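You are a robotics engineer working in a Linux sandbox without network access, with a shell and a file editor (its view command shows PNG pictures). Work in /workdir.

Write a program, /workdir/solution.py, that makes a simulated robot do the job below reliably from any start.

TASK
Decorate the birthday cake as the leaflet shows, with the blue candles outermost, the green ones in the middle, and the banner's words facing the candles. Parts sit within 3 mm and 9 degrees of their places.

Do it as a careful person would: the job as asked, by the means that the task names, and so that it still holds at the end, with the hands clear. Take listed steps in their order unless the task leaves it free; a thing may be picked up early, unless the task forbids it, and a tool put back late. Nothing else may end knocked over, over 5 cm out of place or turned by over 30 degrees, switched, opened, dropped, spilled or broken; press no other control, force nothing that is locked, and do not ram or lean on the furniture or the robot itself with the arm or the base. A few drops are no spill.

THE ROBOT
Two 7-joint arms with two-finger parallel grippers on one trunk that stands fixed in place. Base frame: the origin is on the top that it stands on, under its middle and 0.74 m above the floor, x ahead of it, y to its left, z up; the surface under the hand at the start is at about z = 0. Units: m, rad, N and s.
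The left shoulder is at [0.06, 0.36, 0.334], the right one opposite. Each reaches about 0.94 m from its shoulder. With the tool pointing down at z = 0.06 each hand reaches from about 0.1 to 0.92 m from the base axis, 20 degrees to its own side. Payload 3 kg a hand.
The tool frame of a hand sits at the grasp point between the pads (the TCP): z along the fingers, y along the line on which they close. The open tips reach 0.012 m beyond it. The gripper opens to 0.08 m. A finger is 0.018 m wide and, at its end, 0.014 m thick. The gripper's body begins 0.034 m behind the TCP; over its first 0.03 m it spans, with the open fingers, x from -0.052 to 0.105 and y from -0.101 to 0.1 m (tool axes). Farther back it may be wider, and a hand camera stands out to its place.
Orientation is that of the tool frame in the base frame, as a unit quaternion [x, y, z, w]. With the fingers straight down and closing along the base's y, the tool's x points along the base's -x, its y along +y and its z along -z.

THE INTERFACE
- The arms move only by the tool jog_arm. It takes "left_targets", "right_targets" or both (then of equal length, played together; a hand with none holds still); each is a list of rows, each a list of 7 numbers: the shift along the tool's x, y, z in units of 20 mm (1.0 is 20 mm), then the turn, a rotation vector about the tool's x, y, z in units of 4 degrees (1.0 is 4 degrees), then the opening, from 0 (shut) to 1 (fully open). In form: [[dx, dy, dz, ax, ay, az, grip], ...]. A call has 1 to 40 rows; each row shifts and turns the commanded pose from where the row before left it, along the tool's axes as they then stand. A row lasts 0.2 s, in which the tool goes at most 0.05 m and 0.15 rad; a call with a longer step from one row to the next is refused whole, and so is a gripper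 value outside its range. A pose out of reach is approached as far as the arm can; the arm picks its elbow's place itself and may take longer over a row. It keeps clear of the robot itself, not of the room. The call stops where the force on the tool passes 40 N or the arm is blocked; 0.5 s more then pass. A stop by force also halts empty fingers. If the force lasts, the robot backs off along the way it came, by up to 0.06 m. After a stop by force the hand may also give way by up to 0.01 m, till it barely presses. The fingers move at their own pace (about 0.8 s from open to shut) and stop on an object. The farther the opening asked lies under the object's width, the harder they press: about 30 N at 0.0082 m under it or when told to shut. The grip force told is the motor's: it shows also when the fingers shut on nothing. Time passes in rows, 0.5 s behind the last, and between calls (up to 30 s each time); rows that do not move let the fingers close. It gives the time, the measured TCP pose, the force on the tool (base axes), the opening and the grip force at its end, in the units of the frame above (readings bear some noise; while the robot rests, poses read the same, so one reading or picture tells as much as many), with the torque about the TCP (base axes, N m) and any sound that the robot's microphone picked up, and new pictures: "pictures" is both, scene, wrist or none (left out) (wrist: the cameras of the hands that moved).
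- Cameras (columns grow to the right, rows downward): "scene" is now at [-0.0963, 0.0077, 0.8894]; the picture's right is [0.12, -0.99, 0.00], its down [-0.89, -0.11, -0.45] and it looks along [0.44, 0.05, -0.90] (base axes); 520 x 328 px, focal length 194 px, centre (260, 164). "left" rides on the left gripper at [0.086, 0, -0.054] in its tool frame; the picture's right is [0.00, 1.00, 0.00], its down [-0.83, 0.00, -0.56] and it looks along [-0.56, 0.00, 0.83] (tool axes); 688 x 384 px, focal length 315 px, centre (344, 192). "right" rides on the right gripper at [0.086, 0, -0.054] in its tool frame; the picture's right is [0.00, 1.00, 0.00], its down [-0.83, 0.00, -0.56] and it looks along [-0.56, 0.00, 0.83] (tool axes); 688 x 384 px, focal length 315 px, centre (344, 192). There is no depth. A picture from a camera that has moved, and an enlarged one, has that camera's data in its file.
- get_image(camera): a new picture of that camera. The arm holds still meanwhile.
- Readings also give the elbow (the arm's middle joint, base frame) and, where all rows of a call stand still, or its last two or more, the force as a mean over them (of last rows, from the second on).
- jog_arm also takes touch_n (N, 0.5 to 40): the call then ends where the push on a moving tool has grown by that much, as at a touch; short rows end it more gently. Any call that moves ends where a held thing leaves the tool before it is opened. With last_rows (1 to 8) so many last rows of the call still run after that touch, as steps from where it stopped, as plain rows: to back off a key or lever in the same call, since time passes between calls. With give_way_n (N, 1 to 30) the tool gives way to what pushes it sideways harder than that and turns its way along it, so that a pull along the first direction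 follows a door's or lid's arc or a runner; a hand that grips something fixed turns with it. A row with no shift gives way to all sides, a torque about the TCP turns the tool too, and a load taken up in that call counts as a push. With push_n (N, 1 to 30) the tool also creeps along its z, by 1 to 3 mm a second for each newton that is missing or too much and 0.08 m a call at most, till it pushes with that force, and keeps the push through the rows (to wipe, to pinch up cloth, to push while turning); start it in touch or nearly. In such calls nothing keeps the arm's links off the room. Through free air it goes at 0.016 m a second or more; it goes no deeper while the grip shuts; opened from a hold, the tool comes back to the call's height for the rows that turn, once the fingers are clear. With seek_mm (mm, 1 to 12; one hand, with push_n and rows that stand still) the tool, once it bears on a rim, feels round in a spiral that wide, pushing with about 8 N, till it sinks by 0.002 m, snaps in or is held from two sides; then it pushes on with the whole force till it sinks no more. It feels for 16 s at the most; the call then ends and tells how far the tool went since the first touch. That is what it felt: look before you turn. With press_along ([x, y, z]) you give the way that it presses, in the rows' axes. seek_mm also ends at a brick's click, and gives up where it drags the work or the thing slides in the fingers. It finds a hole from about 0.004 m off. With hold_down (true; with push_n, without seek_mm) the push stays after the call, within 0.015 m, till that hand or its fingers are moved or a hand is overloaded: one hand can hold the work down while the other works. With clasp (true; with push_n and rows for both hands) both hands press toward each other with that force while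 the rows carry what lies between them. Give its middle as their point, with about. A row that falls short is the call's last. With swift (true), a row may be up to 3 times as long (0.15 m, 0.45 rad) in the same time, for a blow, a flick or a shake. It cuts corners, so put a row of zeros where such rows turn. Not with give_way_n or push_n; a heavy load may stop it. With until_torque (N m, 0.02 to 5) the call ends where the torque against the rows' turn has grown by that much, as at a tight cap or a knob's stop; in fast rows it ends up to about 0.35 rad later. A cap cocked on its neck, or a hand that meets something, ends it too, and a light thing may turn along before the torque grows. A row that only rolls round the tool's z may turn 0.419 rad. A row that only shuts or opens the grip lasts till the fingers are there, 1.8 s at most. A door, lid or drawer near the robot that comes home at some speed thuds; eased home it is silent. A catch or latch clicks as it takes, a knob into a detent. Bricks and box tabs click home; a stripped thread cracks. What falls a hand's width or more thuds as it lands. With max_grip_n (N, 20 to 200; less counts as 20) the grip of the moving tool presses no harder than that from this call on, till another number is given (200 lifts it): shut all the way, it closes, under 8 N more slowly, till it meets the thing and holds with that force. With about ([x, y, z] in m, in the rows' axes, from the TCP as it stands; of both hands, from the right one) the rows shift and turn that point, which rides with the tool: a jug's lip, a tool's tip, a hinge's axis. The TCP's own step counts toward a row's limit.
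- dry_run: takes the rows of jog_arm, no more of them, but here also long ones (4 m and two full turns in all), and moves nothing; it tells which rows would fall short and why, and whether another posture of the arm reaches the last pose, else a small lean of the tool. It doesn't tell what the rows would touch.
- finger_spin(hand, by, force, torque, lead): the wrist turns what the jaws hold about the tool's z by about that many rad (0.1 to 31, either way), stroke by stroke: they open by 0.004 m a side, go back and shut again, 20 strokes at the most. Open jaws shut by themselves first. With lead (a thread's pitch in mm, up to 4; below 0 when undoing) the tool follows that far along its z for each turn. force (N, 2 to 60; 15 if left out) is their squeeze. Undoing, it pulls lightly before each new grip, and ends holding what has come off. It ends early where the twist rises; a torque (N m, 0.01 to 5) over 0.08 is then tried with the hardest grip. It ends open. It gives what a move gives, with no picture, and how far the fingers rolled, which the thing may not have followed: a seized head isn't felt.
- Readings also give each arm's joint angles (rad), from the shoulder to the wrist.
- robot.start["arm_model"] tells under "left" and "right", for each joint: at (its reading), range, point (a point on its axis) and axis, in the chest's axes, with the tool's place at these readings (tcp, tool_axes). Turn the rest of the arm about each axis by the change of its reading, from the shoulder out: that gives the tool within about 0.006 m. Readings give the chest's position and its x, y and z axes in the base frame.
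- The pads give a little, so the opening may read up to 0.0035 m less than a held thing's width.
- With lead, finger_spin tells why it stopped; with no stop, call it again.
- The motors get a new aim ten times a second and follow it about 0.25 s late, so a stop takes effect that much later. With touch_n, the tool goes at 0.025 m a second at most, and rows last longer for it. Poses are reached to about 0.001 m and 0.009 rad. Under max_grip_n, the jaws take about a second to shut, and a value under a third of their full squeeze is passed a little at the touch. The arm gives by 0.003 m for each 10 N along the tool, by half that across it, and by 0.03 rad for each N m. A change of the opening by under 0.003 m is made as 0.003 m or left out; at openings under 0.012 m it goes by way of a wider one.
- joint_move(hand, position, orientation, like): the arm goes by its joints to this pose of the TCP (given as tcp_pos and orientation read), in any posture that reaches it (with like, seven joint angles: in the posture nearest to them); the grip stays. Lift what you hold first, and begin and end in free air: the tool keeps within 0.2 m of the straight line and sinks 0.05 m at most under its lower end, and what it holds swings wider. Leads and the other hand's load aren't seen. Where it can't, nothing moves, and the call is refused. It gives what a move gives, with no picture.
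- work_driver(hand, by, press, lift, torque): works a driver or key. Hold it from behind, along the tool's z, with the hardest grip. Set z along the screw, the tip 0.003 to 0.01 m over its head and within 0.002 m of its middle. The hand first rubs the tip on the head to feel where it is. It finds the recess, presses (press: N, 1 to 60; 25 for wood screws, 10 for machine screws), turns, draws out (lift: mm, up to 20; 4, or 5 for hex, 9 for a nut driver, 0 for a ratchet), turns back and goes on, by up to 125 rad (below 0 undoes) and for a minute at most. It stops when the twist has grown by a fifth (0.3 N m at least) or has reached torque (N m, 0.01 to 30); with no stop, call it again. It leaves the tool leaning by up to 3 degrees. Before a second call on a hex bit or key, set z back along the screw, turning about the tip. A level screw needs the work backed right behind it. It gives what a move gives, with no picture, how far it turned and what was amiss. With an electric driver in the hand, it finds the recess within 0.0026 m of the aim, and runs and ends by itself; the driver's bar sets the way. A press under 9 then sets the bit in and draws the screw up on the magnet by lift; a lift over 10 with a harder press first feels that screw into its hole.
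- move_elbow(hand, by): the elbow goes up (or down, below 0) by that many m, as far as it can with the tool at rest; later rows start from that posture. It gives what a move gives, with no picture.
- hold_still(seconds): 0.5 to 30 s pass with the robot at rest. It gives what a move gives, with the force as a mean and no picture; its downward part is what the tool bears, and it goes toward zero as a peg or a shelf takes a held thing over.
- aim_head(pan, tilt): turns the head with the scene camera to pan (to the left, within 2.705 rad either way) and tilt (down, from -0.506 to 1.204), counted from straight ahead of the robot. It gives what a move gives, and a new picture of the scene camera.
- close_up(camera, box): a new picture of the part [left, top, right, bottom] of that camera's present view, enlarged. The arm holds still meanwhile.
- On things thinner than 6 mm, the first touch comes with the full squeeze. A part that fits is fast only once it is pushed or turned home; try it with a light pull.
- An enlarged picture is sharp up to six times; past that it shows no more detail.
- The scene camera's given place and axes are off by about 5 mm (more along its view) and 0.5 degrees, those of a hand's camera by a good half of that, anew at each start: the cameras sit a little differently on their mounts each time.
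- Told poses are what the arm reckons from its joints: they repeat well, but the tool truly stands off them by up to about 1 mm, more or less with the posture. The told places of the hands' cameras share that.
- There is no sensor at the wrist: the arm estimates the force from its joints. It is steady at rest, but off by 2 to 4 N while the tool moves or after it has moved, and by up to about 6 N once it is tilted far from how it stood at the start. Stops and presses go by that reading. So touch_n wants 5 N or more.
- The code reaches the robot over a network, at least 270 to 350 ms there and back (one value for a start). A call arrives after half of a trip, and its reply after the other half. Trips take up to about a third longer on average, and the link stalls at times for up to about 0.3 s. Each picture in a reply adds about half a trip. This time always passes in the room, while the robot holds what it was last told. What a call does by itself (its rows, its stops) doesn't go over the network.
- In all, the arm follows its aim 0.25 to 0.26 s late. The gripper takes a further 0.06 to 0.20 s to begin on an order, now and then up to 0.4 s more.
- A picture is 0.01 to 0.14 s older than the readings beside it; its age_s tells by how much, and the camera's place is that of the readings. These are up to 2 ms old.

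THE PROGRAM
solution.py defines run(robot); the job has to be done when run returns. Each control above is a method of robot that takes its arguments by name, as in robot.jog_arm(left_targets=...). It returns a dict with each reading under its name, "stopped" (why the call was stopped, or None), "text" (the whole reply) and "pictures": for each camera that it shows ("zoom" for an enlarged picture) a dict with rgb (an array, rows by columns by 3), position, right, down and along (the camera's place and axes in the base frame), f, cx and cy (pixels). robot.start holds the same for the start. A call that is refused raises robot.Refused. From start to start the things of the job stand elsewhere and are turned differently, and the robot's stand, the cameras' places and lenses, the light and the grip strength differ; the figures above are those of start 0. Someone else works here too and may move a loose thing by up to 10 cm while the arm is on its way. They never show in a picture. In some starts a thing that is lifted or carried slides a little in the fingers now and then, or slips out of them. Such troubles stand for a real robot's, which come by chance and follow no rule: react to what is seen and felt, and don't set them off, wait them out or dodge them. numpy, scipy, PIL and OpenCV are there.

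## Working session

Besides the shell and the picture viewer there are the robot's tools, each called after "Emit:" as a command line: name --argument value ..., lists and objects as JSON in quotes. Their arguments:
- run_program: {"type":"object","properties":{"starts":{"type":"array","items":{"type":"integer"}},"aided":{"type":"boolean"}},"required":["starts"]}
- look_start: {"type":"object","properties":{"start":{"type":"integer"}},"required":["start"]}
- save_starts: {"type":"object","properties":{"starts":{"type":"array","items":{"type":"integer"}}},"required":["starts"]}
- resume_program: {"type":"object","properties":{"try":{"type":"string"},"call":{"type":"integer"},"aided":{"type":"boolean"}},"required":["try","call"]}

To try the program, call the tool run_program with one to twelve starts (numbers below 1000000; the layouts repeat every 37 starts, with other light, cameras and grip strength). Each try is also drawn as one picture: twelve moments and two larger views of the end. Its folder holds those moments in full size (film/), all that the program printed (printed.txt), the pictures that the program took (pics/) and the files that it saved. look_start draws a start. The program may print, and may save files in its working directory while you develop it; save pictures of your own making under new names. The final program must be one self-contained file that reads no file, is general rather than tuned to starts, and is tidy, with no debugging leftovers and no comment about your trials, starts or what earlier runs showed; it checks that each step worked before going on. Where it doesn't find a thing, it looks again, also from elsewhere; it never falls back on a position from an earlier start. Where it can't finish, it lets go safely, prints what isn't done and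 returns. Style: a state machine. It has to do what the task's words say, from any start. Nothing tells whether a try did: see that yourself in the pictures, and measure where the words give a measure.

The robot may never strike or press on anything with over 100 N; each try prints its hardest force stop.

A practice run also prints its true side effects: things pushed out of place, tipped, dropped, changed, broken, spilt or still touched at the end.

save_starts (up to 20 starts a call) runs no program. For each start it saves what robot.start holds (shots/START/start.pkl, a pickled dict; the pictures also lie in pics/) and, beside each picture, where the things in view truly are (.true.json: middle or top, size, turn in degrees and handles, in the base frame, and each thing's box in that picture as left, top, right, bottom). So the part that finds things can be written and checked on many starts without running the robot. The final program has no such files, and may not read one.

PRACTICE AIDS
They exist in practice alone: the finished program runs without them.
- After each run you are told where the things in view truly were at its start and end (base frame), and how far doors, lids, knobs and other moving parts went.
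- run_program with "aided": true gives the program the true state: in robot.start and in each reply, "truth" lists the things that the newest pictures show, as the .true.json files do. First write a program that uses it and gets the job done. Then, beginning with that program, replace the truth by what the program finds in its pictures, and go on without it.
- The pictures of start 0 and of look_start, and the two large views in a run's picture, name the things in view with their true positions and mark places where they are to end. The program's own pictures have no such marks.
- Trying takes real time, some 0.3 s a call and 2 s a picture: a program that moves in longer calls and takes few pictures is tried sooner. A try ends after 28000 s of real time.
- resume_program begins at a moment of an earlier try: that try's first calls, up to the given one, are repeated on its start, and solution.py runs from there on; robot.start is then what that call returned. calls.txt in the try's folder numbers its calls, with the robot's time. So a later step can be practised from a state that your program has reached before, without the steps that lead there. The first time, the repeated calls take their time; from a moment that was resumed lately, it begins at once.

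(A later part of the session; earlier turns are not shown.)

```bash
cd /workdir; wc -l src/*.py dev/*; ls runs | tail -20
```

```text
   146 src/a_geom.py
   107 src/b_arm.py
   283 src/c_space.py
   233 src/d_body.py
   328 src/e_fit.py
   150 src/f_kit.py
   357 src/g_table.py
   183 src/h_plan.py
   220 src/i_crew.py
   545 src/j_job.py
  2552 dev/_all.py
    57 dev/ba.py
     2 dev/ba13.pkl
     5 dev/ba2.pkl
     4 dev/ba8.pkl
     5 dev/ctx.sh
     3 dev/dd.sh
   108 dev/dry.py
     8 dev/ed.py
    19 dev/fk0.py
     9 dev/fm.py
   114 dev/hooks.py
    75 dev/kin.py
    14 dev/layouts.pkl
    38 dev/lib.py
     7 dev/meas.py
     3 dev/mk.sh
    30 dev/mk_tables.py
    12 dev/mont.py
    27 dev/p1.py
    47 dev/p2.py
    27 dev/p3.py
    48 dev/p4.py
    25 dev/p5.py
    15 dev/p6.py
    11 dev/pk.py
    29 dev/probe2.py
    44 dev/probe3.py
    39 dev/probe_lib.py
    69 dev/real.pkl
     9 dev/rec.py
    20 dev/st.py
    24 dev/t_d1.py
    16 dev/t_d2.py
     9 dev/t_d3.py
    17 dev/t_d4.py
    11 dev/t_d5.py
    12 dev/t_d6.py
    12 dev/t_d7.py
    18 dev/t_d8.py
    23 dev/t_dim.py
    21 dev/t_fit.py
    19 dev/t_jog.py
    17 dev/t_k1.py
    37 dev/t_k2.py
    18 dev/t_l1.py
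    11 dev/t_pad.py
    33 dev/t_pad2.py
    39 dev/t_pad3.py
    21 dev/t_ref.py
    27 dev/t_ref2.py
    19 dev/t_rose.py
     7 dev/t_s0.py
    15 dev/t_s1.py
    17 dev/t_s2.py
    31 dev/t_s3.py
    10 dev/t_seats.py
    23 dev/t_wall.py
   554 dev/tables.pkl
     3 dev/tr.sh
  7091 total
017_start18
017_start2
017_start3
017_start4
017_start5
017_start6
017_start8
017_start9
018_start37
018_start38
018_start39
018_start41
018_start42
018_start43
018_start44
018_start47
018_start49
018_start51
018_start52
018_start53
```

```bash
cd /workdir; cat src/a_geom.py src/b_arm.py src/c_space.py
```

```text
"""Decorates the birthday cake as its leaflet shows.

The order is the leaflet's: roses and posts, banner, stars, candle holders, candles.
Loose parts are picked up by the spike and passed to the other hand, which takes the head.
Each part is lined up with its seat in the cameras of both hands before it is lowered.
Lengths are in metres and angles in radians, in the robot's base frame unless said otherwise.
"""
from copy import copy
from dataclasses import dataclass, field, replace
from functools import cache, cached_property, partial
from itertools import compress, permutations

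import cv2
import numpy as np
from scipy.spatial import ConvexHull
from scipy.spatial.transform import Rotation

MM = 0.001
DEG = np.pi / 180
EX, EY, UP = np.eye(3)
TOOL_DOWN = np.diag([-1.0, 1.0, -1.0])


class Trouble(Exception):
    """A step did not work; the state machine decides how to go on."""


class Lost(Exception):
    """A part is not where it was thought to be."""

    def __init__(self, part, what):
        super().__init__(f"the {part.kind.name} {what}")
        self.part = part


# ---------------------------------------------------------------- geometry

def dot(a, b):
    return np.sum(a * b, axis=-1)


def norm(v):
    return np.sqrt(dot(v, v))


def unit(v):
    v = np.asarray(v, float)
    return v / np.maximum(norm(v), 1e-12)[..., None]


def angle_between(a, b):
    return np.arccos(np.clip(dot(unit(a), unit(b)), -1, 1))


def wrap(angle):
    return (angle + np.pi) % (2 * np.pi) - np.pi


def rotation(vector):
    vector = np.asarray(vector, float)
    return Rotation.from_rotvec(vector.reshape(-1, 3)).as_matrix().reshape(vector.shape + (3,))


def turn(axis, angle):
    return rotation(np.asarray(angle, float)[..., None] * axis)


def rotation_vector(matrix):
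    return Rotation.from_matrix(matrix.reshape(-1, 3, 3)).as_rotvec().reshape(matrix.shape[:-1])


def swing(a, b):
    """The smallest rotation that takes direction a to direction b."""
    axis = np.cross(a, b)
    axis = np.where(norm(axis)[..., None] < 1e-9, np.cross(a, [0.6, 0.48, 0.64]), axis)
    return turn(unit(axis), angle_between(a, b))


def grid(*axes):
    return [a.ravel() for a in np.meshgrid(*axes, indexing="ij")]


def circle(count):
    return np.arange(count) * 2 * np.pi / count


def heading(angle):
    return np.stack([np.cos(angle), np.sin(angle), np.zeros_like(angle)], -1)


class Pose:
    """One rigid pose, or an array of them."""

    def __init__(self, p=(0, 0, 0), R=np.eye(3)):
        p, R = np.asarray(p, float), np.asarray(R, float)
        shape = np.broadcast_shapes(p.shape[:-1], R.shape[:-2])
        self.p = np.array(np.broadcast_to(p, shape + (3,)))
        self.R = np.array(np.broadcast_to(R, shape + (3, 3)))

    x = property(lambda self: self.R[..., 0])
    y = property(lambda self: self.R[..., 1])
    z = property(lambda self: self.R[..., 2])
    yaw = property(lambda self: np.arctan2(self.R[..., 1, 0], self.R[..., 0, 0]))

    def __getitem__(self, index):
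        return Pose(self.p[index], self.R[index])

    def __matmul__(self, other):
        return Pose(self.p + (self.R @ other.p[..., None])[..., 0], self.R @ other.R)

    def inverse(self):
        back = np.swapaxes(self.R, -1, -2)
        return Pose(-(back @ self.p[..., None])[..., 0], back)

    def shifted(self, by):
        return Pose(self.p + by, self.R)

    def to_world(self, points):
        return points @ np.swapaxes(self.R, -1, -2) + self.p[..., None, :]

    def to_local(self, points):
        return (points - self.p[..., None, :]) @ self.R

    def at(self, *point):
        return self.p + self.R @ np.array(point, float)

    def gap_to(self, other):
        """The distance and the angle between two poses."""
        cosine = (np.sum(self.R * other.R, axis=(-1, -2)) - 1) / 2
        return norm(self.p - other.p), np.arccos(np.clip(cosine, -1, 1))

    def toward(self, other, share):
        share = np.asarray(share, float)[..., None]
        spin = rotation_vector(other.R @ self.R.T)
        return Pose(self.p + share * (other.p - self.p), rotation(share * spin) @ self.R)


def flat_pose(x, y, yaw):
    return Pose(np.stack([x, y, np.zeros_like(x)], -1), turn(UP, yaw))


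def join(poses):
    return Pose(np.concatenate([a.p.reshape(-1, 3) for a in poses]),
                np.concatenate([a.R.reshape(-1, 3, 3) for a in poses]))


# ---------------------------------------------------------------- the arms

HANDS = ("left", "right")
OTHER = {"left": "right", "right": "left"}
SIDE = {"left": 1.0, "right": -1.0}
SHOULDER = {hand: np.array([0.06, 0.36 * SIDE[hand], 0.334]) for hand in HANDS}
LINKS = ((0, 0, 0), (0, 0, -1), (0, 0.316, 1), (0.0825, 0, 1),
         (-0.0825, 0.384, -1), (0, 0, 1), (0.088, 0, 1))  # offset, length, quarter twists
WRIST_TO_TOOL = 0.207
JOINT_LOW = np.array([-2.862, -1.727, -2.862, 0.105, -2.862, -0.575, -3.647])
JOINT_HIGH = np.array([2.862, 1.727, 2.862, 3.036, 2.862, 3.124, 2.076])
FULL_OPENING = 0.08


def link_poses(hand, q):
    """The frames of the seven links and of the tool, along the last array axis."""
    mirror = -SIDE[hand]
    angles = q * np.array([mirror, 1, mirror, -1, mirror, -1, mirror]) + np.pi * (np.arange(7) == 5)
    x, y, z, p = (np.broadcast_to(v, q.shape[:-1] + (3,)) for v in (EX, EY, UP, SHOULDER[hand]))
    places, axes = [], []
    for i, (offset, length, twist) in enumerate(LINKS):
        if twist:
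            y, z = twist * z, -twist * y
        p = p + offset * x + length * z
        c, s = np.cos(angles[..., i, None]), np.sin(angles[..., i, None])
        x, y = c * x + s * y, c * y - s * x
        places.append(p)
        axes.append(np.stack([x, y, z], -1))
    places.append(p + WRIST_TO_TOOL * z)
    axes.append(np.stack([-x, -y, z], -1))
    return Pose(np.stack(places, -2), np.stack(axes, -3))


def tool_pose(hand, q):
    links = link_poses(hand, q)
    return Pose(links.p[..., 7, :], links.R[..., 7, :, :])


def elbow_swivel(hand, q):
    """How far the elbow is swung from its highest place, about the shoulder-wrist line."""
    links = link_poses(hand, q)
    line, elbow = unit(links.p[..., 4, :] - SHOULDER[hand]), links.p[..., 3, :] - SHOULDER[hand]
    top = unit(UP - line[..., 2:] * line)
    return np.arctan2(dot(elbow, np.cross(line, top)), dot(elbow, top))


def natural_wrist(hand, tool):
    """The flange's place from the shoulder, and the usual direction of the last link's offset."""
    flange = tool.p - WRIST_TO_TOOL * tool.z - SHOULDER[hand]
    lean = unit(flange) - 0.7 * UP
    return flange, unit(lean - dot(lean, tool.z)[..., None] * tool.z)


def twist_of(hand, q):
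    """The arm's free motion as one number: the elbow's swivel plus the wrist's turn round the tool."""
    links, tool = link_poses(hand, q), tool_pose(hand, q)
    _, usual = natural_wrist(hand, tool)
    offset = links.x[..., 5, :]
    return elbow_swivel(hand, q) + np.arctan2(dot(offset, np.cross(usual, tool.z)), dot(offset, usual))


def joints_for(hand, tool, twist):
    """Inverse kinematics for a given twist (see twist_of); NaN where the pose is out of reach."""
    flange, usual = natural_wrist(hand, tool)
    z7, sideways = tool.z, np.cross(usual, tool.z)
    upper, lower = np.hypot(0.316, 0.0825), np.hypot(0.384, 0.0825)
    twist = np.asarray(twist, float)[..., None] + 0 * flange[..., :1]
    spin, before = 0.3 * twist, None
    for _ in range(9):
        x6 = np.cos(spin) * usual + np.sin(spin) * sideways
        wrist = flange - 0.088 * x6
        reach = norm(wrist)[..., None]
        line = wrist / reach
        top = unit(UP - line[..., 2:] * line)
        out = np.cos(twist - spin) * top + np.sin(twist - spin) * np.cross(line, top)
        cosine = np.clip((upper ** 2 + reach ** 2 - lower ** 2) / (2 * upper * reach), -1, 1)
        elbow = cosine * line + np.sqrt(1 - cosine ** 2) * out
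        z4, z6 = np.cross(line, out), np.cross(z7, x6)
        forearm = unit(wrist - upper * elbow)
        z5 = (0.384 * forearm - 0.0825 * np.cross(z4, forearm)) / lower
        skew = dot(z5, z6)[..., None]
        slope = 1.5 if before is None else (skew - before[1]) / (spin - before[0] + 1e-12)
        before = spin, skew
        spin = spin - np.clip(skew / np.maximum(slope, 0.2), -0.5, 0.5)
    z3 = (0.316 * elbow + 0.0825 * np.cross(z4, elbow)) / upper
    x3 = np.cross(z3, z4)
    q1, q2 = np.arctan2(z3[..., 1], z3[..., 0]), np.arccos(np.clip(z3[..., 2], -1, 1))
    z2 = heading(q1 + np.pi / 2)
    q3 = np.arctan2(dot(x3, z2), dot(x3, np.cross(z2, z3)))
    flip = np.abs(q3) > np.pi / 2
    q1, q2, q3 = wrap(q1 + flip * np.pi), np.where(flip, -q2, q2), wrap(q3 + flip * np.pi)
    q4 = np.arctan2(dot(z5, x3), dot(z5, z3)) % (2 * np.pi)
    q5 = np.arctan2(dot(z6, np.cross(z5, z4)), dot(z6, z4))
    q6 = np.arctan2(dot(z5, x6), dot(z5, z7))
    mirror = -SIDE[hand]
    q7 = wrap(mirror * np.arctan2(-dot(tool.x, z6), -dot(tool.x, x6)) + np.pi / 4) - np.pi / 4
    q = np.stack([mirror * q1, q2, mirror * q3, q4, mirror * q5, q6, q7], -1)
    failed = (np.abs(skew[..., 0]) > 1e-3) | (reach[..., 0] > upper + lower - 0.004)
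    return np.where(failed[..., None], np.nan, q)


def joint_room(q):
    """The distance to the nearest joint limit or stretched posture; negative when out of reach."""
    room = np.minimum(q - JOINT_LOW, JOINT_HIGH - q).min(-1)
    return np.nan_to_num(np.minimum(room, q[..., 3] - 0.6), nan=-1.0)


# ---------------------------------------------------------------- free space

# Balls round the right arm's links: link, centre in the link's frame, radius. The left arm is its mirror image.
ARM_BALLS = np.array([
    (0, 0, -.08, 0, .065), (0, 0, -.03, 0, .065), (0, 0, 0, -.12, .065), (0, 0, 0, -.18, .065),
    (1, 0, 0, .03, .065), (1, 0, 0, .08, .065), (1, 0, -.12, 0, .065), (1, 0, -.17, 0, .065),
    (2, 0, 0, -.06, .06), (2, 0, 0, -.1, .065), (2, .08, .06, 0, .06), (2, .08, .02, 0, .06),
    (3, 0, 0, .02, .06), (3, 0, 0, .06, .06), (3, -.08, .095, 0, .065), (3, -.08, .06, 0, .06),
    (4, 0, 0, -.22, .065), (4, 0, .05, -.18, .055), (4, 0, .08, -.13, .04), (4, 0, .09, -.08, .04),
    (4, 0, .035, 0, .06), (4, 0, .08, 0, .06),
    (5, 0, 0, 0, .058), (5, .085, .035, 0, .055), (5, .085, -.01, 0, .055), (5, .04, .01, 0, .055),
    (5, .088, .055, 0, .05)])
SHOULDER_ROOM = 0.125  # that an arm leaves round the other shoulder
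# Boxes round the hand without its fingers: lower and upper corner in the tool's frame.
HAND_BOXES = MM * np.array([
    ((-22, -103, -58), (22, 103, -31)), ((-33, -105, -112), (33, 105, -58)),
    ((-55, -19, -84), (-28, 19, -43)), ((67, -16, -86), (108, 16, -47)),
    ((25, -8, -99), (72, 8, -64)), ((-48, -48, -170), (48, 48, -108)),
    ((-26, -103, -152), (26, 103, -110))])


def hand_boxes(opening):
    g = opening / 2 / MM
    finger = MM * np.array([((-9, g, -6), (9, g + 14.5, 8)), ((-6, g, 8), (6, g + 14.5, 12)),
                            ((-10.5, g + 5, -34), (10.5, g + 26, -9))])
    twin = finger.copy()
    twin[:, :, 1] = -finger[:, ::-1, 1]
    return np.concatenate([finger, twin, HAND_BOXES])


def box_distance(points, low, high):
    beyond = np.maximum(low - points, points - high)
    x, y, z = beyond[..., 0], beyond[..., 1], beyond[..., 2]
    outside = np.sqrt(np.maximum(x, 0) ** 2 + np.maximum(y, 0) ** 2 + np.maximum(z, 0) ** 2)
    return outside + np.minimum(np.maximum(np.maximum(x, y), z), 0)


def hand_distance(points, opening):
    """From points in the tool's frame to the hand."""
    return np.min([box_distance(points, *box) for box in hand_boxes(opening)], axis=0)


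def box_edges(boxes, step):
    """Points along the edges of boxes."""
    points = []
    for low, high in boxes:
        counts = np.ceil((high - low) / step).astype(int) + 1
        lattice = np.stack(grid(*map(np.linspace, low, high, counts)), -1)
        points.append(lattice[(np.isclose(lattice, low) | np.isclose(lattice, high)).sum(1) >= 2])
    return np.concatenate(points)


HAND_EDGES = box_edges(HAND_BOXES, 0.035)


@cache
def hand_points(opening):
    fingers = hand_boxes(opening)[:6]
    return np.concatenate([box_edges(fingers[[0, 3]], 0.01), box_edges(fingers[[1, 2, 4, 5]], 0.015), HAND_EDGES])


def arm_balls(hand, q):
    links = link_poses(hand, q)
    index, mirror = ARM_BALLS[:, 0].astype(int), -SIDE[hand]
    centres = ARM_BALLS[:, 1:4] * np.where(index[:, None] % 2, (1, 1, mirror), (1, mirror, 1))
    return links.p[..., index, :] + (links.R[..., index, :, :] @ centres[..., None])[..., 0]


def with_radius(points, radius):
    return np.column_stack([points, np.broadcast_to(radius, len(points))])


def moved_balls(pose, balls):
    return with_radius(pose.to_world(balls[:, :3]), balls[:, 3])


NO_BALLS = np.zeros((0, 4))


@dataclass
class Space:
    """What one arm has to keep clear of."""
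    low: np.ndarray  # the free room's corners
    high: np.ndarray
    drums: list = field(default_factory=list)  # x, y, radius and top of upright cylinders
    boxes: list = field(default_factory=list)  # pose, lower and upper corner
    balls: np.ndarray = field(default_factory=NO_BALLS.copy)
    refused: list = field(default_factory=list)  # hands with postures that the robot would not go to

    def with_arm(self, hand, q, opening, load=NO_BALLS):
        tool = tool_pose(hand, q)
        balls = [self.balls, with_radius(arm_balls(hand, q), ARM_BALLS[:, 4] + 0.01),
                 with_radius(tool.to_world(hand_points(opening)), 0), moved_balls(tool, load)]
        boxes = self.boxes + [(tool, *box) for box in hand_boxes(opening)]
        return replace(self, boxes=boxes, balls=np.concatenate(balls))

    def solid_distance(self, points):
        distance = np.minimum(points - self.low, self.high - points).min(-1)
        for x, y, radius, top in self.drums:
            side = np.hypot(points[..., 0] - x, points[..., 1] - y) - radius
            over = points[..., 2] - top
            outside = np.hypot(np.maximum(side, 0), np.maximum(over, 0))
            distance = np.minimum(distance, outside + np.minimum(np.maximum(side, over), 0))
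        for pose, low, high in self.boxes:
            near = norm(points - pose.at(*(low + high) / 2)) < norm(high - low) / 2 + 0.11
            local = (points[near] - pose.p) @ pose.R
            distance[near] = np.minimum(distance[near], box_distance(local, low, high))
        return distance

    def distance(self, points):
        distance = self.solid_distance(points)
        batch = 1 + 10 ** 6 // (1 + distance.size)
        for first in range(0, len(self.balls), batch):
            centres, radius = self.balls[first:first + batch, :3], self.balls[first:first + batch, 3]
            square = dot(points, points)[..., None] - 2 * points @ centres.T + dot(centres, centres)
            distance = np.minimum(distance, (np.sqrt(np.maximum(square, 0)) - radius).min(-1))
        return distance

    def hand_clearance(self, tools, opening, load=NO_BALLS):
        """For an array of tool poses; clearances above 4 cm are not told apart."""
        clearance = np.minimum(self.solid_distance(tools.to_world(hand_points(opening))).min(-1), 0.04)
        balls = self.balls[box_distance(self.balls[:, :3], tools.p.min(0), tools.p.max(0)) < 0.25 + self.balls[:, 3]]
        local = tools.to_local(balls[:, :3])
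        radius = np.broadcast_to(balls[:, 3], local.shape[:-1])
        near = norm(local + 0.07 * UP) < 0.18 + radius
        to_balls = np.ones(near.shape)
        to_balls[near] = hand_distance(local[near], opening) - radius[near]
        clearance = np.minimum(clearance, to_balls.min(-1, initial=1))
        if len(load):
            carried = self.distance(tools.to_world(load[:, :3])) - load[:, 3]
            clearance = np.minimum(clearance, carried.min(-1))
        return clearance

    def arm_gaps(self, hand, q, opening):
        """For an array of postures: the links' gap to the room, the arm's to the robot, and to refused postures."""
        balls, radius, tool = arm_balls(hand, q), ARM_BALLS[:, 4], tool_pose(hand, q)
        shoulder = SHOULDER[OTHER[hand]][None]
        own = [(norm(balls[:, :8, None] - balls[:, None, 20:]) - radius[:8, None] - radius[20:]).min(-1) - 0.005,
               hand_distance(tool.to_local(balls[:, :20]), opening) - radius[:20],
               norm(balls - shoulder) - radius - SHOULDER_ROOM,
               hand_distance(tool.to_local(shoulder), opening) - SHOULDER_ROOM]
        refused = [0.2 * np.abs(q - bad)[:, :6].max(-1) - 0.04 for arm, bad in self.refused if arm == hand]
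        return np.array([(self.distance(balls[:, 6:]) - radius[6:]).min(-1) - 0.005,
                         np.concatenate(own, -1).min(-1), np.min([np.ones(len(q)), *refused], axis=0)])

    def gaps(self, hand, q, opening, load=NO_BALLS):
        """The same, with the hand's clearance in front."""
        return np.vstack([self.hand_clearance(tool_pose(hand, q), opening, load), self.arm_gaps(hand, q, opening)])


def open_space():
    return Space(np.full(3, -9.0), np.full(3, 9.0))


# ---------------------------------------------------------------- planning

TWISTS = DEG * np.arange(-100, 101, 20)
JOINT_ROOM = 0.07
TRAVEL_CLEARANCE = 0.02


@dataclass
class Posture:
    """One candidate of a search, with the joint angles at each of its stations."""
    index: int
    q: np.ndarray
    cost: float


def strain_of(hand, q):
    """How awkward postures are."""
    limits, straight_wrist = np.maximum(0.3 - joint_room(q), 0), np.maximum(0.6 - q[..., 5], 0)
    twisted = 0.04 * q[..., 0] ** 2 + 0.1 * q[..., 4] ** 2
    return 12 * limits ** 2 + 4 * straight_wrist ** 2 + 0.5 * elbow_swivel(hand, q) ** 2 + twisted


def least_strain(hand, tools):
    """For each tool pose the strain of the arm's easiest posture; infinite when out of reach."""
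    q = np.array([joints_for(hand, tools, twist) for twist in TWISTS[1::2]])
    return np.where(joint_room(q) > JOINT_ROOM, strain_of(hand, q), np.inf).min(0)


def sweep_clearance(space, stations, opening):
    """The hand's least clearance at the stations and halfway between them."""
    halves = [Pose((a.p + b.p) / 2, a.R) for a, b in zip(stations, stations[1:])]
    return np.min([space.hand_clearance(tools, opening) for tools in [*stations, *halves]], axis=0)


def postures(space, hand, stations, opening, cost=0.0, near=None, groups=None, least=0.5 * MM, most=8):
    """The cheapest candidates, one of each group, that the arm can take through all stations with one twist.

    Each station is an array of tool poses, with one entry for each candidate.
    """
    count = len(stations[0].p)
    groups = np.arange(count) if groups is None else groups
    index, twist = grid(np.nonzero(np.isfinite(np.broadcast_to(cost, count)))[0], TWISTS)
    q = np.zeros((len(index), 0, 7))
    for station in stations:
        q = np.concatenate([q, joints_for(hand, station[index], twist)[:, None]], 1)
        keep = (joint_room(q[:, -1]) > JOINT_ROOM) & (np.abs(q[:, -1, 3:] - q[:, 0, 3:]).max(-1) < 1.3)
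        index, twist, q = index[keep], twist[keep], q[keep]
    cost = np.broadcast_to(cost, count)[index] + strain_of(hand, q).max(-1)
    if near is not None:
        cost = cost + 0.15 * np.abs(q[:, 0] - near).max(-1)
    clearance, to_beat = np.full(count, np.inf), np.full(groups.max() + 1, np.inf)
    found, waiting = {}, np.argsort(cost)
    while len(waiting):
        batch, waiting = waiting[:150], waiting[150:]
        fresh = np.unique(index[batch][np.isinf(clearance[index[batch]])])
        if len(fresh):
            clearance[fresh] = sweep_clearance(space, [station[fresh] for station in stations], opening)
        batch = batch[clearance[index[batch]] > least]
        if len(batch):
            gaps = space.arm_gaps(hand, q[batch].reshape(-1, 7), opening).min(0).reshape(len(batch), -1).min(-1)
            for i, gap in zip(batch, gaps):
                total = cost[i] + crowding(clearance[index[i]]) + max(1 - gap / 0.04, 0) ** 2
                if gap > max(least, 0.005) and total < to_beat[groups[index[i]]]:
                    to_beat[groups[index[i]]] = total
                    found[groups[index[i]]] = Posture(index[i], q[i], total)
        limit = np.minimum(to_beat, np.sort(to_beat)[:most].max())[groups[index[waiting]]]
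        known = clearance[index[waiting]]
        waiting = waiting[(known > least) & (cost[waiting] + crowding(known) < limit)]
    return sorted(found.values(), key=lambda posture: posture.cost)[:most]


def crowding(clearance):
    return 0.5 * np.maximum(1 - clearance / 0.015, 0) ** 2 + 1.5 * np.maximum(1 - clearance / 0.003, 0)


def pieces(hand, start, goal):
    """Postures on a joint move, so close together that the tool keeps near the straight lines between them."""
    path = tool_pose(hand, np.linspace(start, goal, 15)).p
    chord = np.linspace(path[0], path[-1], len(path))
    if norm(path - chord).max() < 0.15 and path[:, 2].min() > chord[:, 2].min() - 0.035:
        return [goal]
    return pieces(hand, start, (start + goal) / 2) + pieces(hand, (start + goal) / 2, goal)


def find_route(spaces, hand, start, goal, opening, load, rng):
    """Postures that lead from start to goal in straight joint moves, or None.

    Near its ends a route may have less than the usual clearance, but only of the sort that is short there.
    """
    def gaps(q):
        return np.concatenate([space.gaps(hand, q, opening, load) for space in spaces])

    ends = np.array([start, goal])
    end_points, end_gaps = tool_pose(hand, ends).p, gaps(ends).T[..., None] - MM

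    def is_clear(q):
        away = norm(tool_pose(hand, q).p - end_points[:, None])[:, None]
        need = np.maximum(end_gaps + 0.1 * away, np.minimum(end_gaps + 0.5 * away, 2 * MM))
        return (gaps(q) >= np.minimum(need.min(0), TRAVEL_CLEARANCE)).all(0)

    def is_open(a, b):
        q = np.linspace(a, b, 3 + int(np.abs((b - a) * [2, 2, 2, 2, 1, 1, 0.5]).max() / 0.05))
        return is_clear(q[::5]).all() and is_clear(q).all()

    if is_open(start, goal):
        return [goal]
    count = 90
    share = np.clip(rng.uniform(-0.3, 1.3, count), 0, 1)
    between = start + share[:, None] * (goal - start)
    spread = np.linspace(0.02, 0.2, count)[:, None]
    lifted = tool_pose(hand, between).shifted(spread * (rng.normal(size=(count, 3)) * 0.6 + UP))
    vias = joints_for(hand, lifted, twist_of(hand, between) * rng.uniform(0.3, 1.2, count))
    shaken = between + rng.normal(size=(count, 7)) * spread * 2.5
    vias = np.concatenate([vias, shaken])
    vias = vias[joint_room(vias) > JOINT_ROOM]
    vias = vias[is_clear(vias)] if len(vias) else vias
    vias = sorted(vias, key=lambda q: norm(q - start) + norm(q - goal))
    from_start, to_goal = [], []
    for via in vias[:70]:
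        first, second = is_open(start, via), is_open(via, goal)
        if first and second:
            return [via, goal]
        if first or second:
            (from_start if first else to_goal).append(via)
    pairs = [(a, b) for a in from_start for b in to_goal]
    pairs.sort(key=lambda pair: norm(pair[0] - start) + norm(pair[1] - pair[0]) + norm(goal - pair[1]))
    return next(([a, b, goal] for a, b in pairs[:80] if is_open(a, b)), None)
```

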